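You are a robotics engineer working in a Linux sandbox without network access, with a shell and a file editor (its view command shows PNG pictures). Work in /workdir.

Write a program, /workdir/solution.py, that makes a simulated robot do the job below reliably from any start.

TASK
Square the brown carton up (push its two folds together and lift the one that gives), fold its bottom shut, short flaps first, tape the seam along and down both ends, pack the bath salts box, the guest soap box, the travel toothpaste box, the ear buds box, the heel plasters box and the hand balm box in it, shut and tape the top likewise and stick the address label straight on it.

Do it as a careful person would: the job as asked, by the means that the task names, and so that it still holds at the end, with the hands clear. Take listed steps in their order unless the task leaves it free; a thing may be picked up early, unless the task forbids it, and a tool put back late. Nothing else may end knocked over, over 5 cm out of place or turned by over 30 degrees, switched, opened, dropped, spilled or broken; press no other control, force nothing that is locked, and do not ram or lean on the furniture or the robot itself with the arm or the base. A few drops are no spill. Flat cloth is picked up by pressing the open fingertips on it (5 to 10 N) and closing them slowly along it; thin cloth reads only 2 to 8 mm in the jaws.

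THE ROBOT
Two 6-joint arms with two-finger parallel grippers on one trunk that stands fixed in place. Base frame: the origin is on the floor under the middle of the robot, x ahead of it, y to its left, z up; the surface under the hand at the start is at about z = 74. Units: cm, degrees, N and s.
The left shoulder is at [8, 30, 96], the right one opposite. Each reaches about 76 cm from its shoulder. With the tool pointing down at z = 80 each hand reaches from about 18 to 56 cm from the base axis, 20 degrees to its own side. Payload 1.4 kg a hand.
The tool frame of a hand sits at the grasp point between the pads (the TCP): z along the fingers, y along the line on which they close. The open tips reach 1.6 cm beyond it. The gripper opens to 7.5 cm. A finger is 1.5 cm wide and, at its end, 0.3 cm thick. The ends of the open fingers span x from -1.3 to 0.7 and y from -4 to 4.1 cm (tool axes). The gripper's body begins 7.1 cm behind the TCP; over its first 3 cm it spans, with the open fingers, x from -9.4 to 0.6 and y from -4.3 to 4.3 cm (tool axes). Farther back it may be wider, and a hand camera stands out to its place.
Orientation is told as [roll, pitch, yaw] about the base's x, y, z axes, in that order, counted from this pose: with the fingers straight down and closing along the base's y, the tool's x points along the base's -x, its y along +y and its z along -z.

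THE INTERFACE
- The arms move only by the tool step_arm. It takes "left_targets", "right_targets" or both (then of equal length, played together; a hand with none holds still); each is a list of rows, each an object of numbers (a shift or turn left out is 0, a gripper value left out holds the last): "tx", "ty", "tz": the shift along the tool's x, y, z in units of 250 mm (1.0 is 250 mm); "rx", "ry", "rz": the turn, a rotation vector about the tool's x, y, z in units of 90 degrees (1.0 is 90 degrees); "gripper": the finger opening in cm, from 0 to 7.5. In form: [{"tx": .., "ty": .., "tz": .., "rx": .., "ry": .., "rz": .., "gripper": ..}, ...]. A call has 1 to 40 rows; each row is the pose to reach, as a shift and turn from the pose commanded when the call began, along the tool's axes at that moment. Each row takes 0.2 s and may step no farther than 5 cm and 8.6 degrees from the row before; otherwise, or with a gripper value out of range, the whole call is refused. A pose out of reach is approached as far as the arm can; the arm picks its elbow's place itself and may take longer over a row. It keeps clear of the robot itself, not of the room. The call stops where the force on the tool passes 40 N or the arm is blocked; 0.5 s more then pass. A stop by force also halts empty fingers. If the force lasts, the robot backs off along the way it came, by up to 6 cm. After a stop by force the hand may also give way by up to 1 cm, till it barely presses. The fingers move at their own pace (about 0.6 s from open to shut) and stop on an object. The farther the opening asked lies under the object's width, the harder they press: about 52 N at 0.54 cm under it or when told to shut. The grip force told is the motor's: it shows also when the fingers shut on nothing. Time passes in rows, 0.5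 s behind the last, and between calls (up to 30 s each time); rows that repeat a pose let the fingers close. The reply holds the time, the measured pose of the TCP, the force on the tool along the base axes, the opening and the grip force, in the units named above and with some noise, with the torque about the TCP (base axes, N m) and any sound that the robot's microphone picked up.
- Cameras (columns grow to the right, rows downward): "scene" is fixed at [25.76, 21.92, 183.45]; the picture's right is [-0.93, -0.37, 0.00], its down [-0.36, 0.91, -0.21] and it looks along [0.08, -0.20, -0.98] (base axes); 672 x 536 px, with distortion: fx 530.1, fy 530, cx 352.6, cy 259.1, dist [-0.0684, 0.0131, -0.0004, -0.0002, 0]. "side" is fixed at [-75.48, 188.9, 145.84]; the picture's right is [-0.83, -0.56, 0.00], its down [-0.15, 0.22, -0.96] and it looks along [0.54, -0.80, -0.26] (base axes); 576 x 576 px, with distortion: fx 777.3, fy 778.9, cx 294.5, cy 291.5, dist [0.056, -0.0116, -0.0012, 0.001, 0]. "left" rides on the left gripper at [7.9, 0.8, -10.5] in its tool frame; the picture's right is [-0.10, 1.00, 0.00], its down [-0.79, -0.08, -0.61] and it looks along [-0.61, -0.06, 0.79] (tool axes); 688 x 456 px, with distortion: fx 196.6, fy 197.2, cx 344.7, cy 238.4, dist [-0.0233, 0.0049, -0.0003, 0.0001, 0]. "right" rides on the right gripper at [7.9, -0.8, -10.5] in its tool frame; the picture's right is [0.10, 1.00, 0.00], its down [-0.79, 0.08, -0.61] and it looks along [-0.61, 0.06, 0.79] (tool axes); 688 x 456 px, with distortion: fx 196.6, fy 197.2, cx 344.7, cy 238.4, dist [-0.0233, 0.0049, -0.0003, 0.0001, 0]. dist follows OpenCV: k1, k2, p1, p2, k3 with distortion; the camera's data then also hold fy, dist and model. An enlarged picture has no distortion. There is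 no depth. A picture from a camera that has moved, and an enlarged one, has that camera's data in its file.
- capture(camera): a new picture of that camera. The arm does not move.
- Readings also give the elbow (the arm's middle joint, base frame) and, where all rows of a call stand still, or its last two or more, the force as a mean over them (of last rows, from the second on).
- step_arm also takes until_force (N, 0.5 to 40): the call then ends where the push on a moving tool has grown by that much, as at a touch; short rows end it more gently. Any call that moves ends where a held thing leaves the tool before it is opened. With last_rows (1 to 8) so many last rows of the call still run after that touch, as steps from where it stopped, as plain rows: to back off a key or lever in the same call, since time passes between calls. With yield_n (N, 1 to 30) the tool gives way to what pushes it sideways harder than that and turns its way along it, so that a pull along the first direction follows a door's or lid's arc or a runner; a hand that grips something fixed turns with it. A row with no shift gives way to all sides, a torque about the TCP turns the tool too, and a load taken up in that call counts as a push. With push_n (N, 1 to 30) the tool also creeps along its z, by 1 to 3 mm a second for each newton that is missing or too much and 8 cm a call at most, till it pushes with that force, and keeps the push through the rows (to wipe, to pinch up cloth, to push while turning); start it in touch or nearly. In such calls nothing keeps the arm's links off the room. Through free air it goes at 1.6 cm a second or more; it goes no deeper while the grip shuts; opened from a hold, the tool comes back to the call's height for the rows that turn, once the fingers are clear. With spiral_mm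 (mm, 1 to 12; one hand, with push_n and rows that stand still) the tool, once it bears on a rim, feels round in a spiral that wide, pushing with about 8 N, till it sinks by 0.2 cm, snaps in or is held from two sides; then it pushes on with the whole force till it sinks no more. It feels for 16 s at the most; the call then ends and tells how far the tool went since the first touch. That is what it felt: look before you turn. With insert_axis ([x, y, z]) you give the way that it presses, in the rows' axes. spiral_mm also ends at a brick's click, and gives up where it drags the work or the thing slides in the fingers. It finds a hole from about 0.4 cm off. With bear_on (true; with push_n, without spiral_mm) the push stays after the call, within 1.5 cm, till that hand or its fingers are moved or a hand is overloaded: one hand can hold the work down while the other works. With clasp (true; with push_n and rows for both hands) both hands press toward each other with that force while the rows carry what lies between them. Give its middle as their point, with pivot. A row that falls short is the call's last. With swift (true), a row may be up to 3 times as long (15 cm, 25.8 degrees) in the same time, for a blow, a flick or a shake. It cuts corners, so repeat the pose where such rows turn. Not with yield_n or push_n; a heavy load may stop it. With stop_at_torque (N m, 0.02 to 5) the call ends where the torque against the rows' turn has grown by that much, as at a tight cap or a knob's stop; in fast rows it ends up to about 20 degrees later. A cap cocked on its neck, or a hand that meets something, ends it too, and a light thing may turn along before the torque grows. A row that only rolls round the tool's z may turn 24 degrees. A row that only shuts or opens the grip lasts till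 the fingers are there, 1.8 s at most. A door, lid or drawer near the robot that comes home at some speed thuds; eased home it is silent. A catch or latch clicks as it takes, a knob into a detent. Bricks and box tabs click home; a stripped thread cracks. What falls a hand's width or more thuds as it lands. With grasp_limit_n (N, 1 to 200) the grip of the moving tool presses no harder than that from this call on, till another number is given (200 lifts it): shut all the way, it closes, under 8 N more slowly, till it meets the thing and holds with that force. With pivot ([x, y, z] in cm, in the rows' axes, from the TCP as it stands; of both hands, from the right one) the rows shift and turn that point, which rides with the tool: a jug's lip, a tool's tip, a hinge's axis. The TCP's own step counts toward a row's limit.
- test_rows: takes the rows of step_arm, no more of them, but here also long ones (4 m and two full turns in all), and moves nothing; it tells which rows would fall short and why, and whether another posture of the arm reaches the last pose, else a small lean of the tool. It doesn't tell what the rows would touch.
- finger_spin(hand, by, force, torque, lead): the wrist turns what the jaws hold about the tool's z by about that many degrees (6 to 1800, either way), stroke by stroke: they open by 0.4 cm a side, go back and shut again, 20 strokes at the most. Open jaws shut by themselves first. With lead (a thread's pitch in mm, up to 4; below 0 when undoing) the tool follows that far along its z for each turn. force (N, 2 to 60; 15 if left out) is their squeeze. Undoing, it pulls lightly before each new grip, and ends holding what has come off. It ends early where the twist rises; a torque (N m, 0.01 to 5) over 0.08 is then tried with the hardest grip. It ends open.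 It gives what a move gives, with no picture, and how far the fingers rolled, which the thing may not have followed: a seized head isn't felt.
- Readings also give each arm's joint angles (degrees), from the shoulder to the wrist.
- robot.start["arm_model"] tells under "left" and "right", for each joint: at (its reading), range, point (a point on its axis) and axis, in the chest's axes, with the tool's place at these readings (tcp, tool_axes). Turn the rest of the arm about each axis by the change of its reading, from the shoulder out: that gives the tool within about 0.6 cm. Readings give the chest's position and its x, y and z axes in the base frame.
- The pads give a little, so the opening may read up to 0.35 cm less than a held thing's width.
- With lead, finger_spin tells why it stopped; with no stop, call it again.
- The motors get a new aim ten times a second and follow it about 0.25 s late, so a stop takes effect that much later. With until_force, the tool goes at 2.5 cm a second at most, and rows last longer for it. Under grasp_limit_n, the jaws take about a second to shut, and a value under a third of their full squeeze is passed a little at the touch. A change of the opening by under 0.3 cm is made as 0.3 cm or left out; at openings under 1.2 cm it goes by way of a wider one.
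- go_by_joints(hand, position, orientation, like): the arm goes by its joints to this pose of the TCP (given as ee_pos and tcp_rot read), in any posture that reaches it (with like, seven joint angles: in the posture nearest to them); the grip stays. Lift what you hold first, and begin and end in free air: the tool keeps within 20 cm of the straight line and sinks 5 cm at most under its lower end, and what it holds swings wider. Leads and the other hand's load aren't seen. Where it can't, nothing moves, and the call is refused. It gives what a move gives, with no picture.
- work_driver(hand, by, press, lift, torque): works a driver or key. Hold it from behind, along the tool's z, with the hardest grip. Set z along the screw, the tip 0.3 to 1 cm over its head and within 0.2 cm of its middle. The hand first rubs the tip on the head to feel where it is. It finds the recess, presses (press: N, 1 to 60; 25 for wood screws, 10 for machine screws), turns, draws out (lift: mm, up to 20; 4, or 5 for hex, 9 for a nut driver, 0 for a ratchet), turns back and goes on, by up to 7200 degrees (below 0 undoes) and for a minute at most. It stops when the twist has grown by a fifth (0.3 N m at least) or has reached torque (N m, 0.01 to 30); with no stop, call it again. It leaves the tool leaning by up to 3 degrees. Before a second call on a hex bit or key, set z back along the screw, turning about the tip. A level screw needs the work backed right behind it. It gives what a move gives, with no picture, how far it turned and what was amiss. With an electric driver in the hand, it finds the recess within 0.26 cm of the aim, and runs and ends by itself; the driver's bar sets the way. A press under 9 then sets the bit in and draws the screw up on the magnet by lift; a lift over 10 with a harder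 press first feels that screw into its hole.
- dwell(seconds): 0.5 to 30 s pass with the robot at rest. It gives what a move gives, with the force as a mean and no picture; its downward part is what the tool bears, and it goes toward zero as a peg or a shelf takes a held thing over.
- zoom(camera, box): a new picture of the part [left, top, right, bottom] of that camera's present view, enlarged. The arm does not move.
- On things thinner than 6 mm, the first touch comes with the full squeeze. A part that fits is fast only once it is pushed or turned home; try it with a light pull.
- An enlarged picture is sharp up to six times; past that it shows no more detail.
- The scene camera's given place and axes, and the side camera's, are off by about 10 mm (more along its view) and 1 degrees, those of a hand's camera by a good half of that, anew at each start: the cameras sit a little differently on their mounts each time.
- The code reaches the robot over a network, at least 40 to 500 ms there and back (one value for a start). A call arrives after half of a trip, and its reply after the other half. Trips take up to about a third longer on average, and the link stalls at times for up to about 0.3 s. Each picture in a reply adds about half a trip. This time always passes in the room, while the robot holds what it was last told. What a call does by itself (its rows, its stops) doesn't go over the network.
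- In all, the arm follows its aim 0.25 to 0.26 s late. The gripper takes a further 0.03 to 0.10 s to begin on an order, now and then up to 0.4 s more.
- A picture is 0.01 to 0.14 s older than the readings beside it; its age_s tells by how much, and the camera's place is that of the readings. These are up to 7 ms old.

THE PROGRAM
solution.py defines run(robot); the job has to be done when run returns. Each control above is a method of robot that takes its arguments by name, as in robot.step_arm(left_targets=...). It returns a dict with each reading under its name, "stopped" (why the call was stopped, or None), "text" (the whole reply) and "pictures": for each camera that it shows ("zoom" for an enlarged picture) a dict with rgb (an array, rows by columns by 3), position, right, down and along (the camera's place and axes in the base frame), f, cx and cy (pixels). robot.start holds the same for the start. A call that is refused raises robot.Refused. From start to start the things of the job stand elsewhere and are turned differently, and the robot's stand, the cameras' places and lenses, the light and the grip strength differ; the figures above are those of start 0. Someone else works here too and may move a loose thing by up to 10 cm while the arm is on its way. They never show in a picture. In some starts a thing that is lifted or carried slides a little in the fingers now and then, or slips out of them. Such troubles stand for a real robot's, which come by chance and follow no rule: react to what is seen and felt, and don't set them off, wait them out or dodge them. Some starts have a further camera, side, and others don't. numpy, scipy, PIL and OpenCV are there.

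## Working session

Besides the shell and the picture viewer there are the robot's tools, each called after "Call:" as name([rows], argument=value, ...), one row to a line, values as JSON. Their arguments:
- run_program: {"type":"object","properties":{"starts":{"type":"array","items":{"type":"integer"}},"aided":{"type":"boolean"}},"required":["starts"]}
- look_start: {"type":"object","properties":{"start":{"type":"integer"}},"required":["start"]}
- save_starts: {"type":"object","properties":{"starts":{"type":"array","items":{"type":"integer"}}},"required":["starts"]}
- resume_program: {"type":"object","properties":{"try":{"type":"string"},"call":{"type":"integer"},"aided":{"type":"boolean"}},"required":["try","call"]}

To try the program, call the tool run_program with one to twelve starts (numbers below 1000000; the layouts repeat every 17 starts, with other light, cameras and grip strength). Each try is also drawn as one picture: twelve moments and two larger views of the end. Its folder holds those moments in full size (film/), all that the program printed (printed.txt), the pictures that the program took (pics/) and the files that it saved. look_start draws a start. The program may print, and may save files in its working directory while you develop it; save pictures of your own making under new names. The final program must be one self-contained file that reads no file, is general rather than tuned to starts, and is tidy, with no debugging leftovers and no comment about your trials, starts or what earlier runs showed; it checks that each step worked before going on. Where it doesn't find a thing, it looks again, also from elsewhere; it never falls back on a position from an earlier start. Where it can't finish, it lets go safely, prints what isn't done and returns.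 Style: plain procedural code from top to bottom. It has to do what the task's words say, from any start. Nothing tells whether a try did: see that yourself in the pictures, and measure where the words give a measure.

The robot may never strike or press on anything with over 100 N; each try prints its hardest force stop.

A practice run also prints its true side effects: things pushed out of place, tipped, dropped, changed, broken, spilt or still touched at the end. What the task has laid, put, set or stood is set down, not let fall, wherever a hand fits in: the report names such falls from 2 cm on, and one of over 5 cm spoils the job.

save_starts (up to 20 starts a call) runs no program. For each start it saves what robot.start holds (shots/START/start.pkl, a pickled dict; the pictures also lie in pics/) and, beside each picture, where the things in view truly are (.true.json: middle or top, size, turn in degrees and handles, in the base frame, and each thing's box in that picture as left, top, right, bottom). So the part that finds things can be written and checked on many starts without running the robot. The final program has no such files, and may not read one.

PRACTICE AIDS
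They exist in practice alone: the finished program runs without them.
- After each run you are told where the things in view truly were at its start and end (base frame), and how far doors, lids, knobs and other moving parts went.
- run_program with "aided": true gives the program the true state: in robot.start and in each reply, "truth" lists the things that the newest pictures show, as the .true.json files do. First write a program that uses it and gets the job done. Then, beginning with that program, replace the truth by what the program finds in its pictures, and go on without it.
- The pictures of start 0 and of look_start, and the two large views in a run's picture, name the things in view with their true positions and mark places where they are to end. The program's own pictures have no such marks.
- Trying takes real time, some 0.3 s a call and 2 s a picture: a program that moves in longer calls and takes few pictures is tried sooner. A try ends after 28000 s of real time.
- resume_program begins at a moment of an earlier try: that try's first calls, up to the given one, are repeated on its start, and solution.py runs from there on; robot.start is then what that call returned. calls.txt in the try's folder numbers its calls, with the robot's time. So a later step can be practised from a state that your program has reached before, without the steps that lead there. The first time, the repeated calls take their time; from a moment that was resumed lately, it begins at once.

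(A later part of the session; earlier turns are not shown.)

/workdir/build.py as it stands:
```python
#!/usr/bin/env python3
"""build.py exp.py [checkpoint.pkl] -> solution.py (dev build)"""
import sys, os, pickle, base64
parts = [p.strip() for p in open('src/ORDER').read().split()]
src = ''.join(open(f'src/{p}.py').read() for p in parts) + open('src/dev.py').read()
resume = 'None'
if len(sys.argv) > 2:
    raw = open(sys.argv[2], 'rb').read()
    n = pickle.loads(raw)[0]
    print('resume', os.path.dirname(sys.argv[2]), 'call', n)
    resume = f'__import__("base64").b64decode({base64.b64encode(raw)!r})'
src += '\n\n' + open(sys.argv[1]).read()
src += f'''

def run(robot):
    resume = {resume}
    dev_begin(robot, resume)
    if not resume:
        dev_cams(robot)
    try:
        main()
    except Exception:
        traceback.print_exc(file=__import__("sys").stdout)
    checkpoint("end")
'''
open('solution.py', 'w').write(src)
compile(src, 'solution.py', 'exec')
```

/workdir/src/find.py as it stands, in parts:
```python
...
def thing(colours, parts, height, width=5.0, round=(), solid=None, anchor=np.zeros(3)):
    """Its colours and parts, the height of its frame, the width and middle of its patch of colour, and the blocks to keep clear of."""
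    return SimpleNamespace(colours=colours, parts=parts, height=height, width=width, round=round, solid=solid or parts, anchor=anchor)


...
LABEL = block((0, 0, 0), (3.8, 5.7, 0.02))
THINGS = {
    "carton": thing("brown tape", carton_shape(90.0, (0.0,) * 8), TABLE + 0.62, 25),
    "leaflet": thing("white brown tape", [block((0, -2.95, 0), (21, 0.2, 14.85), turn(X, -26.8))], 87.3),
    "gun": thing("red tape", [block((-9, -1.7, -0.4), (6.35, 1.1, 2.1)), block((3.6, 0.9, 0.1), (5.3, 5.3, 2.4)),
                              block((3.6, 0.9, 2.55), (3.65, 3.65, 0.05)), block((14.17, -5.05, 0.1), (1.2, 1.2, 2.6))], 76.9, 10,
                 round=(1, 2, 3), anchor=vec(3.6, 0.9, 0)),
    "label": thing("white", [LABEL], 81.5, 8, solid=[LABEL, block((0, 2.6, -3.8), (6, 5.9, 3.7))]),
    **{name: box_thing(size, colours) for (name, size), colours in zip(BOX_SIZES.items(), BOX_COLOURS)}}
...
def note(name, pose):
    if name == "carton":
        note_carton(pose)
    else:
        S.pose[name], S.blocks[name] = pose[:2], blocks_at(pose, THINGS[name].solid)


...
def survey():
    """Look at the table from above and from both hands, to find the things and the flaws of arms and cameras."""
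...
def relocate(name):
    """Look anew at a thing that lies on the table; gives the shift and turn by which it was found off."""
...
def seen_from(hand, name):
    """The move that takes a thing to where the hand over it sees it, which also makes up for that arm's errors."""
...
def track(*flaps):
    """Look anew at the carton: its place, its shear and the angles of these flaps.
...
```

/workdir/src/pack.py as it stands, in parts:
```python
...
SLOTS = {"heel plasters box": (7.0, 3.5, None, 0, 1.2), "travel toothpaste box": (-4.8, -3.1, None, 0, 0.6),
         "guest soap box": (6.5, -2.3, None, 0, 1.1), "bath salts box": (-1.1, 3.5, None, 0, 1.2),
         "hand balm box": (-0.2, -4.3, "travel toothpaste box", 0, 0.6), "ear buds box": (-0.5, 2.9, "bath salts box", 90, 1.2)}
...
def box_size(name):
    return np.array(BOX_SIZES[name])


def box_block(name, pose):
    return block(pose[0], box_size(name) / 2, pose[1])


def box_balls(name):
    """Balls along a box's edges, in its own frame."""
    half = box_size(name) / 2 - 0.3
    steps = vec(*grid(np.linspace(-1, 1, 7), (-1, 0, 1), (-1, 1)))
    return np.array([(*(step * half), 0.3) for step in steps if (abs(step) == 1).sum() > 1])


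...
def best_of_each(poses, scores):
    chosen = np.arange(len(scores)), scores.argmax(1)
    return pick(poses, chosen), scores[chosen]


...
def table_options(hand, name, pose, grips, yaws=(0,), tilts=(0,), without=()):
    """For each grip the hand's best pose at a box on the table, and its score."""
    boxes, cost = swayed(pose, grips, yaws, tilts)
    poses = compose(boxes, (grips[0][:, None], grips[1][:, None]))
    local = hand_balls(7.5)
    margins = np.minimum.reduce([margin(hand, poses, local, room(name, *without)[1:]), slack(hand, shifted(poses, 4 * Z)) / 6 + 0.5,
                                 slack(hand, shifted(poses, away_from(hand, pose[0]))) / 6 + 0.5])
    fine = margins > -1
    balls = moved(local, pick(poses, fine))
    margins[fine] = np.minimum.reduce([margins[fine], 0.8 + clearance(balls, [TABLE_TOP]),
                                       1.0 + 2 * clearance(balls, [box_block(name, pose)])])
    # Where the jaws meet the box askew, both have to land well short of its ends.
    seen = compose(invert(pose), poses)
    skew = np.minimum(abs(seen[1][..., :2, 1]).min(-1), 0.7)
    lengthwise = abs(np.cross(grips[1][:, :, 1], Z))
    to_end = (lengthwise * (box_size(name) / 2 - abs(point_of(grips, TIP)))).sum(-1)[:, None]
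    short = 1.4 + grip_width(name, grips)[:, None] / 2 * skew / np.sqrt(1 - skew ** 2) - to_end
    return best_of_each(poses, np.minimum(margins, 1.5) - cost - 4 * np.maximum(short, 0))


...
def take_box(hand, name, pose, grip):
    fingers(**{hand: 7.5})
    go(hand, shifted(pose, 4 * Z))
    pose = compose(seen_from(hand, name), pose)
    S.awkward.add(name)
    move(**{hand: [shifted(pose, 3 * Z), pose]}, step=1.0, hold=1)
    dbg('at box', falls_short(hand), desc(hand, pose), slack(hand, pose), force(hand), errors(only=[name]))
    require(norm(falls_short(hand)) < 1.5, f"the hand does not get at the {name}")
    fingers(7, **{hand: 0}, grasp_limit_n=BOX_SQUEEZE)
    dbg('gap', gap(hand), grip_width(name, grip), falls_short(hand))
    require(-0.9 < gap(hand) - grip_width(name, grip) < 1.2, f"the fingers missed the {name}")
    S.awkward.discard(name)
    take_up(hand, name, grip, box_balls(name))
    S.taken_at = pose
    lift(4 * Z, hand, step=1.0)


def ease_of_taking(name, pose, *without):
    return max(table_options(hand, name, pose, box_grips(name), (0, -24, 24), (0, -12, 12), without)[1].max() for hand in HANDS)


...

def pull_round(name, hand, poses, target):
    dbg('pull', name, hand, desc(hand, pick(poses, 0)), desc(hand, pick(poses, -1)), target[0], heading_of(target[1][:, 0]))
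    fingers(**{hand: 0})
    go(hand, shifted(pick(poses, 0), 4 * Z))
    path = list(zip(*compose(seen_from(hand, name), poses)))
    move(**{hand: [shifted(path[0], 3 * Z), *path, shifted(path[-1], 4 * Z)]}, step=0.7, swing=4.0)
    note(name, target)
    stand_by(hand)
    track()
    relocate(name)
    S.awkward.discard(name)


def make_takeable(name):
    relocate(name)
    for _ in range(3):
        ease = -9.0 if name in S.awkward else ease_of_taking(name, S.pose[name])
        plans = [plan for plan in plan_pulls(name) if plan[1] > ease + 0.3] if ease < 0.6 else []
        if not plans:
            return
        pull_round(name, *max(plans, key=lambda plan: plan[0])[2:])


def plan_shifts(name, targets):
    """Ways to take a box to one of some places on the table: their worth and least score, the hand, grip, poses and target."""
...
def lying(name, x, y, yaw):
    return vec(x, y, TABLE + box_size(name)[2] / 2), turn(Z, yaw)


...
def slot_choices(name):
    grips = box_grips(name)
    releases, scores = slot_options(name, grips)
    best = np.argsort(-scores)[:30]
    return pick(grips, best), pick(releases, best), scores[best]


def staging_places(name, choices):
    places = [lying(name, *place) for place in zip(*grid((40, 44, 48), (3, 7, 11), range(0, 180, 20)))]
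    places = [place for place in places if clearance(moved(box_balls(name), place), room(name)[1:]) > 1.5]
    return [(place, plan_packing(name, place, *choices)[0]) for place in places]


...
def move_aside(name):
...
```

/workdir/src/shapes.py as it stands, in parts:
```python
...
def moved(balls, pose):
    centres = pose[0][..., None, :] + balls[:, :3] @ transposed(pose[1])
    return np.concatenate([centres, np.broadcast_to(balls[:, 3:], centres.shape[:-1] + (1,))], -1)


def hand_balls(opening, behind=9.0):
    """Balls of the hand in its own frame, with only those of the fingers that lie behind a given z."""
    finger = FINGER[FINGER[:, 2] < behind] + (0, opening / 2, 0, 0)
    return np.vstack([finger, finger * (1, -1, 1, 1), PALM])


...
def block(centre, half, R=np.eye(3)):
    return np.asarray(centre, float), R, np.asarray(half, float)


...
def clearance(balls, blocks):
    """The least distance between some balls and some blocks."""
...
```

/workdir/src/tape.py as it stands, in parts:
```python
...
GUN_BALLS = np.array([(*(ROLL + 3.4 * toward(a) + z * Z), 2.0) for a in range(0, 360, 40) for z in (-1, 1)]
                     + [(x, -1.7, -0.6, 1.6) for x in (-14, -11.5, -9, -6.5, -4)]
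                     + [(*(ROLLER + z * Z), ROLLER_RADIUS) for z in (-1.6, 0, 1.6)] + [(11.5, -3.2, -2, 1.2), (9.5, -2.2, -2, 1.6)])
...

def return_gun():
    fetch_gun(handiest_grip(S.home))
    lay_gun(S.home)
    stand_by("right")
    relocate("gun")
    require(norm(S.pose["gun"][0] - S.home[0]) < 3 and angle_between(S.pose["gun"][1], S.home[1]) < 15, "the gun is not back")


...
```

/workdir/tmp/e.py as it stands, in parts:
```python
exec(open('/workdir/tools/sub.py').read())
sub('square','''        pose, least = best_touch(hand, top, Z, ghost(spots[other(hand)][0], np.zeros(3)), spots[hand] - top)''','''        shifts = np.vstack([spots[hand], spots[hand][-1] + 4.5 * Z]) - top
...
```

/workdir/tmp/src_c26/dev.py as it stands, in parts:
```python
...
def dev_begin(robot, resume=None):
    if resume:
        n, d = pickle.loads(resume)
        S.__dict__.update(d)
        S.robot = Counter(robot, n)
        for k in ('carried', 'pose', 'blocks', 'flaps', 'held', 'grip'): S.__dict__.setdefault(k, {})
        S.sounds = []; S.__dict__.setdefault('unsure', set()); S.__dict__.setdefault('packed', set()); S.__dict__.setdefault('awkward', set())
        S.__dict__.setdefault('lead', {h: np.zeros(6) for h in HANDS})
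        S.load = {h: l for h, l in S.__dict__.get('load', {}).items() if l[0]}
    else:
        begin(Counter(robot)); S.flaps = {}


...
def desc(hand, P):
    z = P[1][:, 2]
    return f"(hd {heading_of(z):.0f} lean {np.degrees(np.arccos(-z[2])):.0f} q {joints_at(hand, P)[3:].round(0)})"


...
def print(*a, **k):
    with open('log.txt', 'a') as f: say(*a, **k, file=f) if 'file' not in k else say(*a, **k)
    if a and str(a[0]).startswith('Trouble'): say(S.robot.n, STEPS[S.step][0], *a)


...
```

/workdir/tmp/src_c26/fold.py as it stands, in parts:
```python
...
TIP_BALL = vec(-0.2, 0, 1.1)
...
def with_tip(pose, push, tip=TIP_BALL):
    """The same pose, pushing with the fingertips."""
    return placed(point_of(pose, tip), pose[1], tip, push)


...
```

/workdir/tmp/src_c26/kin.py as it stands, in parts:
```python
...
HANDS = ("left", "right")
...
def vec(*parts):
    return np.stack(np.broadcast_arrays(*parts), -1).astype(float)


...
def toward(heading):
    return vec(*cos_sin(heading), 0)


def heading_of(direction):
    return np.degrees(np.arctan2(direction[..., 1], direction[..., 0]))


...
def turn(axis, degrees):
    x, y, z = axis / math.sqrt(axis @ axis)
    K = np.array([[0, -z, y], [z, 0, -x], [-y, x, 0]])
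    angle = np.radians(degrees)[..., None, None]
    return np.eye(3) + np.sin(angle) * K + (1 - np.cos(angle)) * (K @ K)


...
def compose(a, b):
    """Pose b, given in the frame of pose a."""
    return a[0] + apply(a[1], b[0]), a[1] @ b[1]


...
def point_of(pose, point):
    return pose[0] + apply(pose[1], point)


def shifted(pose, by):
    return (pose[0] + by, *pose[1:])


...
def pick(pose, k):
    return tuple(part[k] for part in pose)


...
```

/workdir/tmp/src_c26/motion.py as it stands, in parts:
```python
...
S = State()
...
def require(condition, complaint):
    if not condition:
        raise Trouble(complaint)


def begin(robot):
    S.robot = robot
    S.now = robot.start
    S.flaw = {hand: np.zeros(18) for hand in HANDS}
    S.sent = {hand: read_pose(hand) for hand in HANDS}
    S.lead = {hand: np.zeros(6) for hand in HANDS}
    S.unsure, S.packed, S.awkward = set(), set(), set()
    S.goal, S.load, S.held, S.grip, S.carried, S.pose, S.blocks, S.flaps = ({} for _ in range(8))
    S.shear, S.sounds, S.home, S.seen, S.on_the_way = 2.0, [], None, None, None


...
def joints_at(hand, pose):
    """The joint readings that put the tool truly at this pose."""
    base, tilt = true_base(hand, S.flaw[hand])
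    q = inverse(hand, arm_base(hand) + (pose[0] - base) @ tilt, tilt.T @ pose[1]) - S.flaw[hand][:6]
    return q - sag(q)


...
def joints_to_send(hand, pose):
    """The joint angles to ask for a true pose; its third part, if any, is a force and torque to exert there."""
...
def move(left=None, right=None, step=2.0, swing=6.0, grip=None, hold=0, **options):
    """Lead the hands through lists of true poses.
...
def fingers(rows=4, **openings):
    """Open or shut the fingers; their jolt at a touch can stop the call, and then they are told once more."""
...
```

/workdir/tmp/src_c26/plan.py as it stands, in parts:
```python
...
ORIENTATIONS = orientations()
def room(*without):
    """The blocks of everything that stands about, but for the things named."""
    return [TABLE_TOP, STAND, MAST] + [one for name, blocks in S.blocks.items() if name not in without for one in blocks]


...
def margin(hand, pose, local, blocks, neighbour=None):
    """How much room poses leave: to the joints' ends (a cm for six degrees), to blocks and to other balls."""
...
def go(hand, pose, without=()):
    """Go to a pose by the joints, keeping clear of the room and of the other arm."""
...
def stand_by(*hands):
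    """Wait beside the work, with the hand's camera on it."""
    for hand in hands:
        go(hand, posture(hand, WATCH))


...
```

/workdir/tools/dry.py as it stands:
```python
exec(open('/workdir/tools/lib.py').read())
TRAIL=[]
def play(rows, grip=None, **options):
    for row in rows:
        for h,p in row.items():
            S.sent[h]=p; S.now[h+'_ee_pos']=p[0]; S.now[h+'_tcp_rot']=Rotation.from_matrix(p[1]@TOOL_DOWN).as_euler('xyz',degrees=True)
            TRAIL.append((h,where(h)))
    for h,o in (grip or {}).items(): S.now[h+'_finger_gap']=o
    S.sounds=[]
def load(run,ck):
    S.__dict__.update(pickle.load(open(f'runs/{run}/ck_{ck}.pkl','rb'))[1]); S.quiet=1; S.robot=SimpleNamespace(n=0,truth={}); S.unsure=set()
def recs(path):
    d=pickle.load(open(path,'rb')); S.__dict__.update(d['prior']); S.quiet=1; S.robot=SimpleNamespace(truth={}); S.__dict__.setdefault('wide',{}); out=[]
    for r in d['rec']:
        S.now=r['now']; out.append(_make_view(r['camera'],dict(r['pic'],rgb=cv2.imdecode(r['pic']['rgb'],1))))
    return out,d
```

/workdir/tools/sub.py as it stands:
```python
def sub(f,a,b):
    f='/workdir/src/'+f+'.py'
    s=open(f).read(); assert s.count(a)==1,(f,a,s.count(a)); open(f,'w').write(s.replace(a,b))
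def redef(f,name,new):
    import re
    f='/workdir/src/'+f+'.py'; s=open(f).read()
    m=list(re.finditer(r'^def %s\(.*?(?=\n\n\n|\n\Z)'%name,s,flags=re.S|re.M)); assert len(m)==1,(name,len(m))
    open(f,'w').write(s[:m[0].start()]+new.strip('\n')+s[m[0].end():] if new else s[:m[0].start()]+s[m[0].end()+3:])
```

View /workdir/tmp/g240.png

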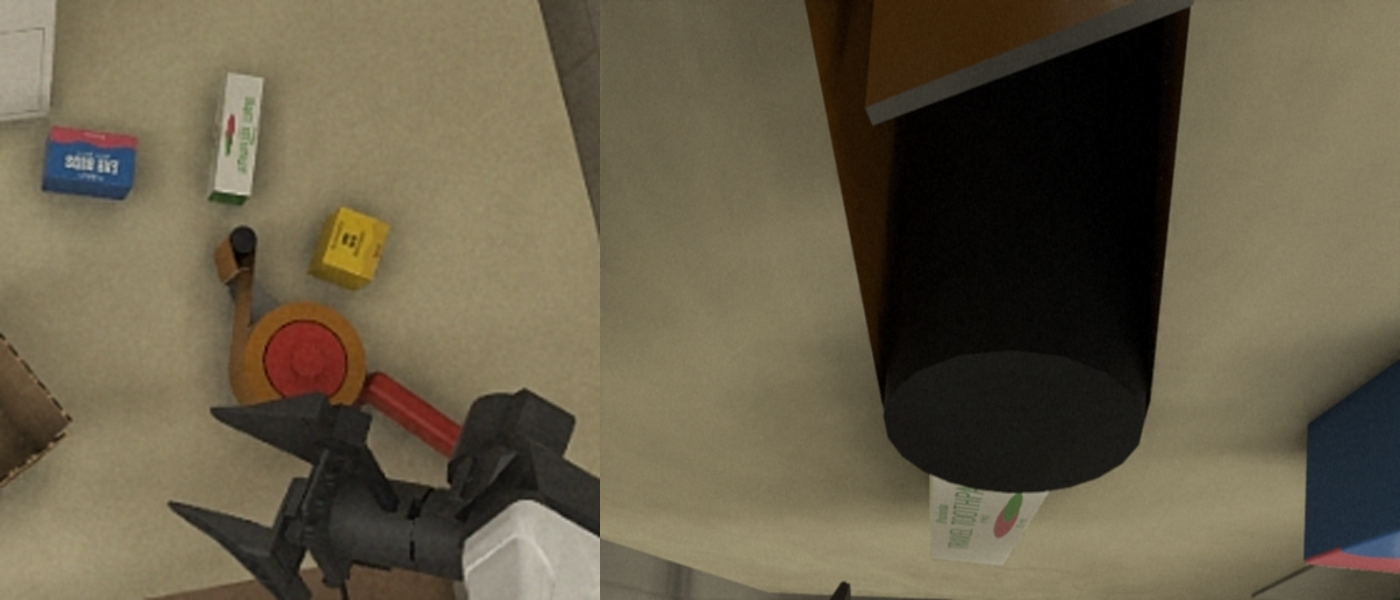

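```bash
cd /workdir && cp -r src tmp/src_c27 && grep -n "awkward" src/*.py | cut -c1-150; sed -n 33,75p src/square.py; cat > tmp/ed27.py <<'E'
exec(open('/workdir/tools/sub.py').read())
sub('find','''    "gun": thing("red tape", [block((-9, -1.7, -0.4), (6.35, 1.1, 2.1)), block((3.6, 0.9, 0.1), (5.3, 5.3, 2.4)),
                              block((3.6, 0.9, 2.55), (3.65, 3.65, 0.05)), block((14.17, -5.05, 0.1), (1.2, 1.2, 2.6))], 76.9, 10,
                 round=(1, 2, 3), anchor=vec(3.6, 0.9, 0)),
''','''    "gun": thing("red tape", GUN_PARTS, 76.9, 10, round=(1, 2, 3), solid=GUN_PARTS + [GUN_NECK], anchor=vec(3.6, 0.9, 0)),
''')
sub('find','''THINGS = {
''','''GUN_PARTS = [block((-9, -1.7, -0.4), (6.35, 1.1, 2.1)), block((3.6, 0.9, 0.1), (5.3, 5.3, 2.4)),
             block((3.6, 0.9, 2.55), (3.65, 3.65, 0.05)), block((14.17, -5.05, 0.1), (1.2, 1.2, 2.6))]
GUN_NECK = block((11.4, -2.0, 0.1), (4.2, 2.0, 2.5), turn(Z, -29))
THINGS = {
''')
sub('motion','''    S.unsure, S.packed, S.awkward = set(), set(), set()
    S.goal, S.load, S.held, S.grip, S.carried, S.pose, S.blocks, S.flaps = ({} for _ in range(8))
''','''    S.unsure, S.packed = set(), set()
    S.goal, S.load, S.held, S.grip, S.carried, S.pose, S.blocks, S.flaps, S.tried = ({} for _ in range(9))
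''')
sub('pack','''    S.awkward.add(name)
''','''    S.tried.setdefault(name, []).append(pose[1])
''')
sub('pack','''    S.awkward.discard(name)
    take_up''','''    del S.tried[name]
    take_up''')
sub('pack','''    return best_of_each(poses, np.minimum(margins, 1.5) - cost - 4 * np.maximum(short, 0))
''','''    failures = sum((poses[1] * axes).sum((-1, -2)) > 2.75 for axes in S.tried.get(name, ()))
    return best_of_each(poses, np.minimum(margins, 1.5) - cost - 4 * np.maximum(short, 0) - 0.6 * failures)
''')
redef('pack','pull_round','''def pull_box(name, hand, poses, target, press=0.0):
    dbg('pull', name, hand, desc(hand, pick(poses, 0)), desc(hand, pick(poses, -1)), target[0], heading_of(target[1][:, 0]))
    fingers(**{hand: 0})
    go(hand, shifted(pick(poses, 0), 4 * Z))
    path = list(zip(*compose(seen_from(hand, name), poses)))
    pressing = [with_tip(pose, -press * Z) for pose in path]
    move(**{hand: [shifted(path[0], 3 * Z), path[0], *pressing, path[-1], shifted(path[-1], 4 * Z)]}, step=0.7, swing=4.0)
    note(name, target)
    stand_by(hand)
    track()
    relocate(name)
    S.tried.pop(name, None)


def drag_box(name):
    """Draw a box that the jaws cannot get round to a better place, with the fingertips on its top."""
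    start, half, plans = S.pose[name], box_size(name) / 2, []
    R, least_ease = ORIENTATIONS[ORIENTATIONS[:, 2, 2] < -0.45][::2], ease_of_taking(name, start) + 0.3
    for heading, far in itertools.product(range(0, 360, 30), (5, 10)):
        spot = toward(heading) * ((half[:2] - 1.6) / (abs(toward(heading)[:2]) + 0.001)).min() * 0.8
        touches = spot + (half[2] + 0.5) * Z - R @ TIP_BALL, R
        boxes = compose(start, (np.linspace(0, far, 6)[:, None] * toward(heading), turn(Z, np.zeros(6))))
        free, target = clearance(moved(box_balls(name), boxes), room(name)[1:]), pick(boxes, -1)
        ease = ease_of_taking(name, target) if free.min() > min(free[0] - 0.2, 0.3) and target[0][0] > S.near_edge + 4 else -99
        for hand in HANDS if ease > least_ease else ():
            margins = np.minimum.reduce([margin(hand, compose(pose, touches), hand_balls(0), room(name))
                                         for pose in (start, shifted(start, 4 * Z), pick(boxes, 2), target)])
            scores = 2 * np.minimum(margins, 1.5) - R[:, 2, 2]
            if margins.max() > 0.2:
                plans.append((scores.max() + 2 * ease - far / 20, hand, compose(boxes, pick(touches, scores.argmax())), target))
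    dbg('drag', name, least_ease, [round(plan[0], 1) for plan in plans])
    if plans:
        pull_box(name, *max(plans, key=lambda plan: plan[0])[1:], press=4.0)
''')
sub('pack','name in S.awkward else','name in S.tried else')
sub('pack','        pull_round(name, *max','        pull_box(name, *max')
sub('pack','''        make_takeable(name)
        choices = slot_choices(name)
''','''        make_takeable(name)
        if len(S.tried.get(name, ())) > 1 or ease_of_taking(name, S.pose[name]) < -0.5:
            drag_box(name)
        choices = slot_choices(name)
''')
sub('tape','''def return_gun():
''','''def return_gun():
    boxes = [one for name in SLOTS for one in S.blocks.get(name, ())]
    require(clearance(moved(GUN_BALLS, S.home), boxes) > 0, "a box lies in the gun's place")
''')
E
python3 tmp/ed27.py; export OMP_NUM_THREADS=1; cat > tmp/d243.py <<'E'
exec(open('/workdir/tools/dry.py').read())
import time
load('148_start172','09'); S.tried={}
name='travel toothpaste box'
note('gun',S.pose['gun'])
note(name,lying(name,67.1,-51.5,161)); note('hand balm box',lying('hand balm box',55.7,-59.9,-30))
say('ease',ease_of_taking(name,S.pose[name]))
ch=slot_choices(name)
for k in range(3):
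    plans=plan_shifts(name,staging_places(name,ch))
    p=max(plans,key=lambda p:p[0]); say(p[0],p[1],p[2],joints_at(p[2],p[4]).round(1),'cam',point_of(p[4],vec(7.9,-0.8,-10.5)).round(1))
    S.tried.setdefault(name,[]).append(p[4][1])
load('148_start175','09'); S.tried={}
note(name,lying(name,77.2,18,11))
say('ease',ease_of_taking(name,S.pose[name]), clearance(moved(box_balls(name),S.pose[name]),room(name)[1:]))
def pull_box(name,hand,poses,target,press=0):
    say(hand,target[0],ease_of_taking(name,target),poses[0].round(1),joints_at(hand,poses).round(0),poses[1][0][:,2], joints_to_send(hand,with_tip(pick(poses,0),-4*Z)))
t=time.time(); drag_box(name); say(time.time()-t)
E
python3 tmp/d243.py; cat exp/all.py
```

```text
src/dev.py:55:        S.sounds = []; S.__dict__.setdefault('unsure', set()); S.__dict__.setdefault('packed', set()); S.__dict__.setdefault('awkward', 
src/motion.py:27:    S.unsure, S.packed, S.awkward = set(), set(), set()
src/pack.py:113:    S.awkward.add(name)
src/pack.py:120:    S.awkward.discard(name)
src/pack.py:165:    S.awkward.discard(name)
src/pack.py:171:        ease = -9.0 if name in S.awkward else ease_of_taking(name, S.pose[name])

def way_to_squaring_place(count):
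    (place, heading), target = flat_place(S.pose["carton"]), squaring_place()
    return [(place + t * (target[0] - place), heading + t * wrap(target[1] - heading)) for t in np.linspace(0, 1, count)]


def drag_flat():
    """Lay each hand's fingertips on the flat carton and draw it to where it is squared."""
    way, paths = way_to_squaring_place(5), {}
    spots = {hand: np.array([place + along * toward(heading) + 1.2 * Z for place, heading in way]) for hand, along in zip(HANDS, (-7, 20))}
    fingers(left=0, right=0)
    for hand, slope in zip(HANDS, (4, 15)):
        top = spots[hand][0] + slope * cos_sin(S.shear)[1] * Z
        shifts = np.vstack([spots[hand], spots[hand][-1] + 4.5 * Z]) - top
        pose, least = best_touch(hand, top, Z, ghost(spots[other(hand)][0], np.zeros(3)), shifts)
        dbg('drag', hand, least, desc(hand, pose))
        pull = 2 * unit(spots[hand][-1] - spots[hand][0])
        paths[hand] = [pose] + [with_tip(shifted(pose, spot - top), min(k, 1) * pull - 5 * Z) for k, spot in enumerate(spots[hand])]
        go(hand, shifted(pose, 3 * Z))
    stayed("carton")
    move(**paths, step=0.9, hold=1)
    lift(6 * Z, *HANDS, step=1.0)
    note_flat(*way[-1], S.shear)
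    stand_by(*HANDS)
    track()
    dbg(fl('dragged'), flat_place(S.pose["carton"]))


def at_folds(place, heading, angle, push, left_down=5.0, down=0.0, tilt=15.0, height=0.2, leans=(8.0, 10.0), out=0.0, roll=None):
    """The hands' poses at the two folds. The right fold lies under the sloping back of the fingers and rises with them.

    With a roll, the left hand is open and the edge of its outer pad bears on the lower layer of the card alone."""
    along, frame, (c, s) = toward(heading), turn(Z, heading + 90), cos_sin(angle)
    left = place - (11 + out + 0.35 * s) * along + height * Z
    right = place + (11 + out + 15 * c + 0.35 * s) * along + (15 * s + (0.4 if roll else 0.7)) * Z
    way, up_the_slope = unit(left - right), 0.6 + angle / 40 if roll else 1.4
    left_axes = frame @ (rpy(-roll, 8 - leans[0], 0) if roll else rpy(-30 - max(angle - 60, 0) / 3, -leans[0], 0))
    right_axes = frame @ turn(X, tilt) @ turn(Y, -leans[1] - 0.3 * min(angle, 70)) @ TOOL_DOWN @ turn(Z, -90)
    return {"left": placed(left, left_axes, TIP + 3.75 * bool(roll) * Y, -push * way * (1, 1, 0) - left_down * Z),
            "right": placed(right, right_axes, FINGER_BACK + up_the_slope * FINGER_SLOPE, push * way - down * Z)}


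def reach_for_folds(**style):
ease 1.5
4.173952450870227 1.2333333333333334 right [-17.8  67.5  59.9   3.2   8.9   9.8] cam [ 55.7 -45.2  77.5]
3.393952450870227 0.6333333333333334 right [-17.8  67.5  59.9   3.2   8.9   9.8] cam [ 55.7 -45.2  77.5]
2.538043958333302 0.03333333333333344 right [-17.8  67.5  59.9   3.2   8.9   9.8] cam [ 55.7 -45.2  77.5]
ease -2.0630369878609454 1.108769298998176
left [67.38 16.09 75.4 ] 1.5 [[73.  17.4 77.9]
 [71.  17.  77.9]
 [69.  16.6 77.9]
 [67.1 16.2 77.9]
 [65.1 15.9 77.9]
 [63.2 15.5 77.9]] [[-20.  80.  47.  -3. -25.  72.]
 [-21.  75.  58.  -8. -26.  72.]
 [-22.  71.  67. -13. -27.  71.]
 [-23.  67.  74. -17. -28.  70.]
 [-24.  64.  81. -20. -29.  69.]
 [-26.  62.  87. -23. -30.  68.]] [ 0.85  0.17 -0.5 ] [-19.62  82.21  47.88   0.76 -23.53  71.59]
0.4752523899078369
def main():
    run_steps()
```

```bash
cd /workdir && grep -n "\.solid\|S\.blocks" src/see.py src/find.py src/tape.py src/label.py | cut -c1-190; cat > tmp/ed27b.py <<'E'
exec(open('/workdir/tools/sub.py').read())
sub('pack','''            margins = np.minimum.reduce([margin(hand, compose(pose, touches), hand_balls(0), room(name))
''','''            margins = np.minimum.reduce([margin(hand, compose(pose, touches), hand_balls(0, -2.0), room(name) + [box_block(name, pose)])
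''')
sub('dev',"setdefault('awkward', set())","setdefault('tried', {})")
E
python3 tmp/ed27b.py; sed -i "s/note('gun',S.pose\['gun'\])/note('gun',(S.pose['gun'][0],turn(Z,45)))/" tmp/d243.py; export OMP_NUM_THREADS=1; python3 tmp/d243.py; cat > exp/drag.py <<'E'
def main():
    name = 'travel toothpaste box'
    survey()
    make_takeable(name)
    print('ease', ease_of_taking(name, S.pose[name]), S.pose[name][0])
    drag_box(name)
    print('ease', ease_of_taking(name, S.pose[name]), S.pose[name][0])
    move_aside(name)
    print('ease', ease_of_taking(name, S.pose[name]), S.pose[name][0])
E
python3 build.py exp/drag.py; sed -n 40,70p src/dev.py | cut -c1-170
```

```text
src/find.py:41:        S.pose[name], S.blocks[name] = pose[:2], blocks_at(pose, THINGS[name].solid)
src/find.py:48:        S.blocks.pop(key, None)
src/find.py:107:        in_feeder = name in BOX_SIZES and clearance(np.r_[S.pose[name][0], 0][None], S.blocks.get("label", [])) < 0
src/find.py:202:    S.blocks["unknown"] = UNKNOWN
src/find.py:212:    del S.blocks["unknown"]
src/find.py:438:    S.blocks.pop(name, None)
src/tape.py:35:        if clearance(moved(hand_balls(5.5), compose(S.pose["gun"], grip)), S.blocks[name]) < 0.2:
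src/tape.py:87:    boxes = [one for name in SLOTS for one in S.blocks.get(name, ())]
src/label.py:34:    S.blocks["feeder"] = S.blocks["label"][1:]
src/label.py:41:        del S.blocks["feeder"]
src/label.py:62:    del S.blocks["label"]
src/label.py:76:    views, blocks, S.blocks = shoot("scene", surroundings("label")), S.blocks, {}
src/label.py:78:    S.blocks = blocks
ease 1.5
4.069346158590978 1.5 right [-20.1  72.3  40.7  34.9  -1.4   0.1] cam [ 51.8 -47.1  81.8]
3.72728578420356 0.9 right [-15.6  70.3  53.6   9.3  19.1  20.1] cam [ 57.4 -42.7  77.5]
3.289346158590978 0.9 right [-20.1  72.3  40.7  34.9  -1.4   0.1] cam [ 51.8 -47.1  81.8]
ease -2.0630369878609454 1.108769298998176
left [67.38 16.09 75.4 ] 1.5 [[73.  17.4 77.9]
 [71.  17.  77.9]
 [69.  16.6 77.9]
 [67.1 16.2 77.9]
 [65.1 15.9 77.9]
 [63.2 15.5 77.9]] [[-20.  80.  47.  -3. -25.  72.]
 [-21.  75.  58.  -8. -26.  72.]
 [-22.  71.  67. -13. -27.  71.]
 [-23.  67.  74. -17. -28.  70.]
 [-24.  64.  81. -20. -29.  69.]
 [-26.  62.  87. -23. -30.  68.]] [ 0.85  0.17 -0.5 ] [-19.62  82.21  47.88   0.76 -23.53  71.59]
0.44391870498657227
def checkpoint(name):
    d = {k: v for k, v in S.__dict__.items() if k != "robot"}
    d["now"] = {k: v for k, v in S.now.items() if k not in ("pictures", "truth")}
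    d.pop("debug", None)
    if "wide" in d: d["wide"] = {k: dict(p, rgb=np.zeros(p["rgb"].shape[:2] + (0,), np.uint8)) for k, p in S.wide.items()}
    pickle.dump((S.robot.n, d), open(f"ck_{name}.pkl", "wb"))
    print(f"== checkpoint {name} at call {S.robot.n} t={S.now['clock']}")


def dev_begin(robot, resume=None):
    if resume:
        n, d = pickle.loads(resume)
        S.__dict__.update(d)
        S.robot = Counter(robot, n)
        for k in ('carried', 'pose', 'blocks', 'flaps', 'held', 'grip'): S.__dict__.setdefault(k, {})
        S.sounds = []; S.__dict__.setdefault('unsure', set()); S.__dict__.setdefault('packed', set()); S.__dict__.setdefault('tried', {})
        S.__dict__.setdefault('lead', {h: np.zeros(6) for h in HANDS})
        S.load = {h: l for h, l in S.__dict__.get('load', {}).items() if l[0]}
    else:
        begin(Counter(robot)); S.flaps = {}


def show(tag="", hands=HANDS):
    for h in hands:
        p, R = where(h); a = aimed(h)
        print(f"{S.robot.n} {tag} {h[0]} tip={(p + R @ TIP).round(1)} lag={(a[0] - p).round(1)} F={force(h).round(0)} gap={gap(h)}".replace("  ", " "))


def project_dev(pic, P):
    A = np.array([pic["right"], pic["down"], pic["along"]])
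    c = (np.atleast_2d(P) - pic["position"]) @ A.T
```

Call:
resume_program(try="149_start243", call=218)

```text
start 243: the program ran to its end; ended at 406 s after 4 calls; force stops 0; side effects: parcel paste was dropped, not set down; travel toothpaste box was let fall 8 cm into its place; picture: runs/150_start243/film.png
truly, at the start (base frame, cm): brown carton middle [50.3, 3.5, 74.2], turned -90.0 degrees; bath salts box middle [52.3, 31.6, 76.0], turned -140.0 degrees; brown carton inside top [45.8, 3.5, 81.8], turned -90.0 degrees; guest soap box middle [43.6, 20.6, 75.5], turned 149.0 degrees; travel toothpaste box middle [70.2, 3.2, 75.4], turned -93.0 degrees; ear buds box middle [60.4, -30.4, 75.9], turned 28.0 degrees; heel plasters box middle [54.5, 46.1, 75.2], turned -149.0 degrees; hand balm box middle [46.7, -31.2, 76.0], turned -75.0 degrees; address label middle [69.8, 25.5, 81.5], turned -74.0 degrees; brown carton left bottom flap middle [41.8, 7.0, 74.8], turned to 0.0 degrees (shut 90.0, open 0.0); brown carton left wall middle [50.3, 7.0, 74.8], turned to 2.0 degrees (shut 90.0, open 0.0); brown carton front bottom flap middle [41.4, 3.5, 74.2], turned to 0.0 degrees (shut 90.0, open 0.0); red tape gun middle [50.9, -45.2, 76.9], turned 5.0 degrees; brown carton left top flap middle [58.8, 7.0, 74.8], turned to 0.0 degrees (shut 90.0, open 0.0); brown carton front top flap middle [59.1, 3.5, 74.2], turned to 0.0 degrees (shut 90.0, open 0.0); label feeder middle [72.3, 26.2, 77.7], turned -74.0 degrees
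truly, at the end (base frame, cm): brown carton middle [50.3, 3.5, 74.2], turned -90.0 degrees; bath salts box middle [52.3, 31.6, 76.0], turned -140.0 degrees; brown carton inside top [45.8, 3.5, 81.8], turned -90.0 degrees; guest soap box middle [40.1, 36.1, 75.5], turned -170.0 degrees; travel toothpaste box middle [77.2, 18.0, 75.4], turned 11.0 degrees; ear buds box middle [64.0, -39.2, 75.9], turned 34.0 degrees; heel plasters box middle [54.5, 46.1, 75.2], turned -149.0 degrees; hand balm box middle [55.4, -55.5, 76.0], turned -27.0 degrees; address label middle [69.8, 25.5, 81.5], turned -74.0 degrees; red tape gun middle [43.4, -51.8, 76.9], turned 54.0 degrees
truly, parts that move: brown carton left bottom flap turns from 90 (shut) to 0 (open) degrees: 0 at the start, 0 to 0 on the way, 0 at the end; brown carton left wall turns from 90 (shut) to 0 (open) degrees: 2 at the start, 2 to 2 on the way, 2 at the end; brown carton front bottom flap turns from 90 (shut) to 0 (open) degrees: 0 at the start, 0 to 0 on the way, 0 at the end; brown carton left top flap turns from 90 (shut) to 0 (open) degrees: 0 at the start, 0 to 0 on the way, 0 at the end; brown carton front top flap turns from 90 (shut) to 0 (open) degrees: 0 at the start, 0 to 0 on the way, 0 at the end; brown carton back bottom flap turns from 90 (shut) to 0 (open) degrees: 0 at the start, 0 to 0 on the way, 0 at the end; brown carton back wall turns from 90 (shut) to 0 (open) degrees: 178 at the start, 178 to 178 on the way, 178 at the end; brown carton back top flap turns from 90 (shut) to 0 (open) degrees: 0 at the start, 0 to 0 on the way, 0 at the end
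Traceback (most recent call last):
  File "solution.py", line 3451, in run
    main()
    ~~~~^^
  File "solution.py", line 3436, in main
    survey()
    ~~~~~~^^
  File "solution.py", line 1283, in survey
    scene_views, hand_views = shoot("scene"), []
                              ~~~~~^^^^^^^^^
  File "solution.py", line 858, in shoot
    return [make_view(camera, S.robot.capture(camera=camera)["pictures"][camera])]
            ~~~~~~~~~^^^^^^^^^^^^^^^^^^^^^^^^^^^^^^^^^^^^^^^^^^^^^^^^^^^^^^^^^^^^
  File "solution.py", line 3266, in make_view
    return _make_view(camera, picture)
  File "solution.py", line 840, in make_view
    pose = view_pose(view)
  File "solution.py", line 788, in view_pose
    flaw = (S.flaw[view.camera] + changes.get(view.camera, 0.0)).tobytes()
            ~~~~~~^^^^^^^^^^^^^
KeyError: 'scene'
```

```bash
cd /workdir && sed -i 's/^    survey()/    begin_seeing(); survey()/' exp/drag.py && python3 build.py exp/drag.py
```

```text
(no output)
```

Call:
resume_program(try="149_start243", call=218)

```text
start 243: the program ran to its end; ended at 394 s after 0 calls; force stops 0; side effects: parcel paste was dropped, not set down; travel toothpaste box was let fall 8 cm into its place; picture: runs/151_start243/film.png
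truly, at the start (base frame, cm): brown carton middle [50.3, 3.5, 74.2], turned -90.0 degrees; bath salts box middle [52.3, 31.6, 76.0], turned -140.0 degrees; brown carton inside top [45.8, 3.5, 81.8], turned -90.0 degrees; guest soap box middle [43.6, 20.6, 75.5], turned 149.0 degrees; travel toothpaste box middle [70.2, 3.2, 75.4], turned -93.0 degrees; ear buds box middle [60.4, -30.4, 75.9], turned 28.0 degrees; heel plasters box middle [54.5, 46.1, 75.2], turned -149.0 degrees; hand balm box middle [46.7, -31.2, 76.0], turned -75.0 degrees; address label middle [69.8, 25.5, 81.5], turned -74.0 degrees; brown carton left bottom flap middle [41.8, 7.0, 74.8], turned to 0.0 degrees (shut 90.0, open 0.0); brown carton left wall middle [50.3, 7.0, 74.8], turned to 2.0 degrees (shut 90.0, open 0.0); brown carton front bottom flap middle [41.4, 3.5, 74.2], turned to 0.0 degrees (shut 90.0, open 0.0); red tape gun middle [50.9, -45.2, 76.9], turned 5.0 degrees; brown carton left top flap middle [58.8, 7.0, 74.8], turned to 0.0 degrees (shut 90.0, open 0.0); brown carton front top flap middle [59.1, 3.5, 74.2], turned to 0.0 degrees (shut 90.0, open 0.0); label feeder middle [72.3, 26.2, 77.7], turned -74.0 degrees
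truly, at the end (base frame, cm): brown carton middle [50.3, 3.5, 74.2], turned -90.0 degrees; bath salts box middle [52.3, 31.6, 76.0], turned -140.0 degrees; brown carton inside top [45.8, 3.5, 81.8], turned -90.0 degrees; guest soap box middle [40.1, 36.1, 75.5], turned -170.0 degrees; travel toothpaste box middle [77.2, 18.0, 75.4], turned 11.0 degrees; ear buds box middle [64.0, -39.2, 75.9], turned 34.0 degrees; heel plasters box middle [54.5, 46.1, 75.2], turned -149.0 degrees; hand balm box middle [55.4, -55.5, 76.0], turned -27.0 degrees; address label middle [69.8, 25.5, 81.5], turned -74.0 degrees; red tape gun middle [43.4, -51.8, 76.9], turned 54.0 degrees; brown carton right bottom flap middle [41.7, -15.0, 74.4], turned to -0.0 degrees (shut 90.0, open 0.0); brown carton back bottom flap middle [41.3, -11.5, 75.1], turned to 0.0 degrees (shut 90.0, open 0.0); brown carton right wall middle [50.2, -15.0, 74.4], turned to 2.0 degrees (shut 90.0, open 0.0); brown carton back wall middle [50.2, -11.5, 75.1], turned to 178.0 degrees (shut 90.0, open 0.0); brown carton left bottom flap middle [41.8, 7.0, 74.8], turned to 0.0 degrees (shut 90.0, open 0.0); brown carton right top flap middle [58.7, -15.0, 74.4], turned to -0.0 degrees (shut 90.0, open 0.0)
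truly, parts that move: brown carton left bottom flap turns from 90 (shut) to 0 (open) degrees: 0 at the start, 0 to 0 on the way, 0 at the end; brown carton left wall turns from 90 (shut) to 0 (open) degrees: 2 at the start, 2 to 2 on the way, 2 at the end; brown carton front bottom flap turns from 90 (shut) to 0 (open) degrees: 0 at the start, 0 to 0 on the way, 0 at the end; brown carton left top flap turns from 90 (shut) to 0 (open) degrees: 0 at the start, 0 to 0 on the way, 0 at the end; brown carton front top flap turns from 90 (shut) to 0 (open) degrees: 0 at the start, 0 to 0 on the way, 0 at the end; brown carton right bottom flap turns from 90 (shut) to 0 (open) degrees: -0 at the start, -0 to -0 on the way, -0 at the end; brown carton back bottom flap turns from 90 (shut) to 0 (open) degrees: 0 at the start, 0 to 0 on the way, 0 at the end; brown carton right wall turns from 90 (shut) to 0 (open) degrees: 2 at the start, 2 to 2 on the way, 2 at the end
Traceback (most recent call last):
  File "solution.py", line 3451, in run
    main()
    ~~~~^^
  File "solution.py", line 3436, in main
    begin_seeing(); survey()
    ~~~~~~~~~~~~^^
  File "solution.py", line 771, in begin_seeing
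    S.wide = {camera: S.robot.start["pictures"][camera] for camera in ("scene",) + HANDS}
                      ~~~~~~~~~~~~~~~~~~~~~~~~~^^^^^^^^
KeyError: 'left'
```

```bash
cd /workdir && sed -i 's/^    begin_seeing(); survey()/    for c in ("scene", "left", "right"): S.robot.start["pictures"][c] = S.robot.capture(camera=c)["pictures"][c]\n    begin_seeing(); survey()/' exp/drag.py && python3 build.py exp/drag.py; grep -n "def begin_seeing" -A8 src/see.py; grep -n "def survey" -A26 src/find.py; grep -n "class Counter" -A14 src/dev.py
```

```text
23:def begin_seeing():
24-    """Note where the cameras are told to sit: the scene camera in the room, the others on their hands."""
25-    S.wide = {camera: S.robot.start["pictures"][camera] for camera in ("scene",) + HANDS}
26-    S.mount = {camera: told_pose(picture) for camera, picture in S.wide.items()}
27-    S.mount.update({hand: compose(invert(read_pose(hand)), S.mount[hand]) for hand in HANDS})
28-    S.flaw["scene"], S.white, S.former = np.zeros(6), {}, {}
29-
30-
31-def true_mount(camera, change=0.0):
198:def survey():
199-    """Look at the table from above and from both hands, to find the things and the flaws of arms and cameras."""
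200-    for name in THINGS:
201-        forget(name)
202-    S.blocks["unknown"] = UNKNOWN
203-    fingers(left=0, right=0)
204-    park(*sorted(HANDS, key=lambda hand: -abs(where(hand)[0][1])))
205-    scene_views, hand_views = shoot("scene"), []
206-    for hand in HANDS:
207-        for q in SURVEY:
208-            go(hand, posture(hand, q))
209-            rest()
210-            hand_views += shoot(hand)
211-        park(hand)
212-    del S.blocks["unknown"]
213-    shares = calibrate(scene_views, hand_views)
214-    require(len(found()) == len(THINGS), "found no " + ", ".join(name for name in THINGS if name not in S.pose))
215-    require(min(shares[hand] for hand in HANDS) > 0.6, "the cameras' pictures do not agree")
216-    S.near_edge, S.left_edge = min(corners_of(name)[:, 0].min() for name in THINGS), left_edge(scene_views[0])
217-    dbg('edges', S.near_edge, S.left_edge)
218-    S.seen = carton_state()
219-
220-
221-def views_of(name):
222-    """Enlarged views of a thing from all the cameras that face it."""
223-    return [view for camera in S.wide for view in shoot(camera, surroundings(name))]
224-
10:class Counter:
11-    def __init__(self, robot, n=0):
12-        self._r = robot; self.n = n; self.start = robot.start; self.Refused = robot.Refused
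13-        self.truth = {}; self.union = {}
14-        self._t(robot.start)
15-
16-    def _t(self, r):
17-        if r.get("truth"):
18-            self.truth = {k: t for k, t in self.truth.items() if "now" not in t}
19-        for t in r.get("truth") or []:
20-            self.truth[t["name"]] = self.union[t["name"]] = t
21-
22-    def __getattr__(self, name):
23-        f = getattr(self._r, name)
24-        def call(**k):
```

Call:
resume_program(try="149_start243", call=218)

```text
start 243: the program ran to its end; ended at 607 s after 87 calls; force stops 0; side effects: parcel paste was dropped, not set down; travel toothpaste box was let fall 8 cm into its place; picture: runs/152_start243/film.png
truly, at the start (base frame, cm): brown carton middle [50.3, 3.5, 74.2], turned -90.0 degrees; bath salts box middle [52.3, 31.6, 76.0], turned -140.0 degrees; brown carton inside top [45.8, 3.5, 81.8], turned -90.0 degrees; guest soap box middle [43.6, 20.6, 75.5], turned 149.0 degrees; travel toothpaste box middle [70.2, 3.2, 75.4], turned -93.0 degrees; ear buds box middle [60.4, -30.4, 75.9], turned 28.0 degrees; heel plasters box middle [54.5, 46.1, 75.2], turned -149.0 degrees; hand balm box middle [46.7, -31.2, 76.0], turned -75.0 degrees; address label middle [69.8, 25.5, 81.5], turned -74.0 degrees; brown carton left bottom flap middle [41.8, 7.0, 74.8], turned to 0.0 degrees (shut 90.0, open 0.0); brown carton left wall middle [50.3, 7.0, 74.8], turned to 2.0 degrees (shut 90.0, open 0.0); brown carton front bottom flap middle [41.4, 3.5, 74.2], turned to 0.0 degrees (shut 90.0, open 0.0); red tape gun middle [50.9, -45.2, 76.9], turned 5.0 degrees; brown carton left top flap middle [58.8, 7.0, 74.8], turned to 0.0 degrees (shut 90.0, open 0.0);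 brown carton front top flap middle [59.1, 3.5, 74.2], turned to 0.0 degrees (shut 90.0, open 0.0); label feeder middle [72.3, 26.2, 77.7], turned -74.0 degrees
truly, at the end (base frame, cm): brown carton middle [50.3, 3.5, 74.2], turned -90.0 degrees; bath salts box middle [52.3, 31.6, 76.0], turned -140.0 degrees; brown carton inside top [45.8, 3.5, 81.8], turned -90.0 degrees; guest soap box middle [40.1, 36.1, 75.5], turned -170.0 degrees; travel toothpaste box middle [74.8, 17.7, 75.4], turned 11.0 degrees; ear buds box middle [64.0, -39.2, 75.9], turned 34.0 degrees; heel plasters box middle [54.5, 46.1, 75.2], turned -149.0 degrees; hand balm box middle [55.4, -55.5, 76.0], turned -27.0 degrees; address label middle [69.8, 25.5, 81.5], turned -74.0 degrees; brown carton left bottom flap middle [41.8, 7.0, 74.8], turned to 0.0 degrees (shut 90.0, open 0.0); red tape gun middle [43.4, -51.8, 76.9], turned 54.0 degrees; brown carton left wall middle [50.3, 7.0, 74.8], turned to 2.0 degrees (shut 90.0, open 0.0); brown carton front bottom flap middle [41.4, 3.5, 74.2], turned to 0.0 degrees (shut 90.0, open 0.0); label feeder middle [72.3, 26.2, 77.7], turned -74.0 degrees; brown carton left top flap middle [58.8, 7.0, 74.8], turned to 0.0 degrees (shut 90.0, open 0.0)
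truly, parts that move: brown carton left bottom flap turns from 90 (shut) to 0 (open) degrees: 0 at the start, 0 to 0 on the way, 0 at the end; brown carton left wall turns from 90 (shut) to 0 (open) degrees: 2 at the start, 2 to 2 on the way, 2 at the end; brown carton front bottom flap turns from 90 (shut) to 0 (open) degrees: 0 at the start, 0 to 0 on the way, 0 at the end; brown carton left top flap turns from 90 (shut) to 0 (open) degrees: 0 at the start, 0 to 0 on the way, 0 at the end; brown carton front top flap turns from 90 (shut) to 0 (open) degrees: 0 at the start, 0 to 0 on the way, 0 at the end; brown carton right bottom flap turns from 90 (shut) to 0 (open) degrees: -0 at the start, -0 to -0 on the way, -0 at the end; brown carton back bottom flap turns from 90 (shut) to 0 (open) degrees: 0 at the start, 0 to 0 on the way, 0 at the end; brown carton right wall turns from 90 (shut) to 0 (open) degrees: 2 at the start, 2 to 2 on the way, 2 at the end
```

```bash
cd /workdir && cat runs/152_start243/printed.txt runs/152_start243/log.txt 2>/dev/null | grep -v "^[0-9]* TRACK" | cut -c1-260 | tail -22; tail -32 runs/152_start243/calls.txt | tr '\n' ';'; ls runs/152_start243/film
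```

```text
23 reaim left False None [52.   0.4 89.4] [-0.4 -0.1 -0.7]
24 reaimed [-0.4  0.  -0.3] None
68 ca92 le86 gu72 la96 he88 tr89 gu89 ba88 ha80 ea82 le89 ri89 sc90
68 edges 34.5 64.0
69 SEEN  moved 0.2
ease -2.1252982973420176 [77.17 18.11 75.4 ]
69 drag travel toothpaste box -1.8 [2.9, -0.1]
69 pull travel toothpaste box left (hd 11 lean 60 q [ -4. -24.  72.]) (hd 11 lean 60 q [-15. -27.  71.]) [72.3 17.2 75.4] 10.7
72 seen from left 30.4 [-4.6  2.7 -1.5] 4.8
74 SEEN  moved 0.1
81 faces travel toothpaste box [4.2 3.9 4.8 2.1 6.6 2.4] [11.5  3.4  2.8]
84 SEEN  moved 2.8
ease -1.796347945751075 [74.94 17.91 75.4 ]
86 SEEN  moved 0.1
87 aside travel toothpaste box 7 0
ease -1.805951187994608 [74.84 17.87 75.4 ]
== checkpoint end at call 87 t=605.2
274 526.5 s capture;275 534.9 s step_arm;276 537.9 s step_arm;277 539.0 s dwell;278 539.0 s capture;279 547.4 s step_arm;280 548.4 s dwell;281 548.5 s capture;282 556.3 s step_arm;283 557.5 s step_arm;284 558.6 s dwell;285 558.6 s capture;286 566.3 s step_arm;287 577.4 s zoom;288 579.3 s step_arm;289 587.3 s step_arm;290 587.4 s zoom;291 587.6 s zoom;292 587.7 s zoom;293 595.6 s step_arm;294 602.0 s step_arm;295 605.2 s step_arm;296 605.3 s zoom;297 605.4 s zoom;298 605.7 s zoom;299 605.8 s zoom;300 606.1 s capture;301 606.2 s capture;302 606.4 s capture;303 606.8 s zoom;304 606.9 s zoom;305 607.1 s capture;00_393s.png
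01_394s.png
02_394s.png
03_406s.png
04_434s.png
05_458s.png
06_515s.png
07_547s.png
08_577s.png
09_606s.png
10_607s.png
11_607s.png
```

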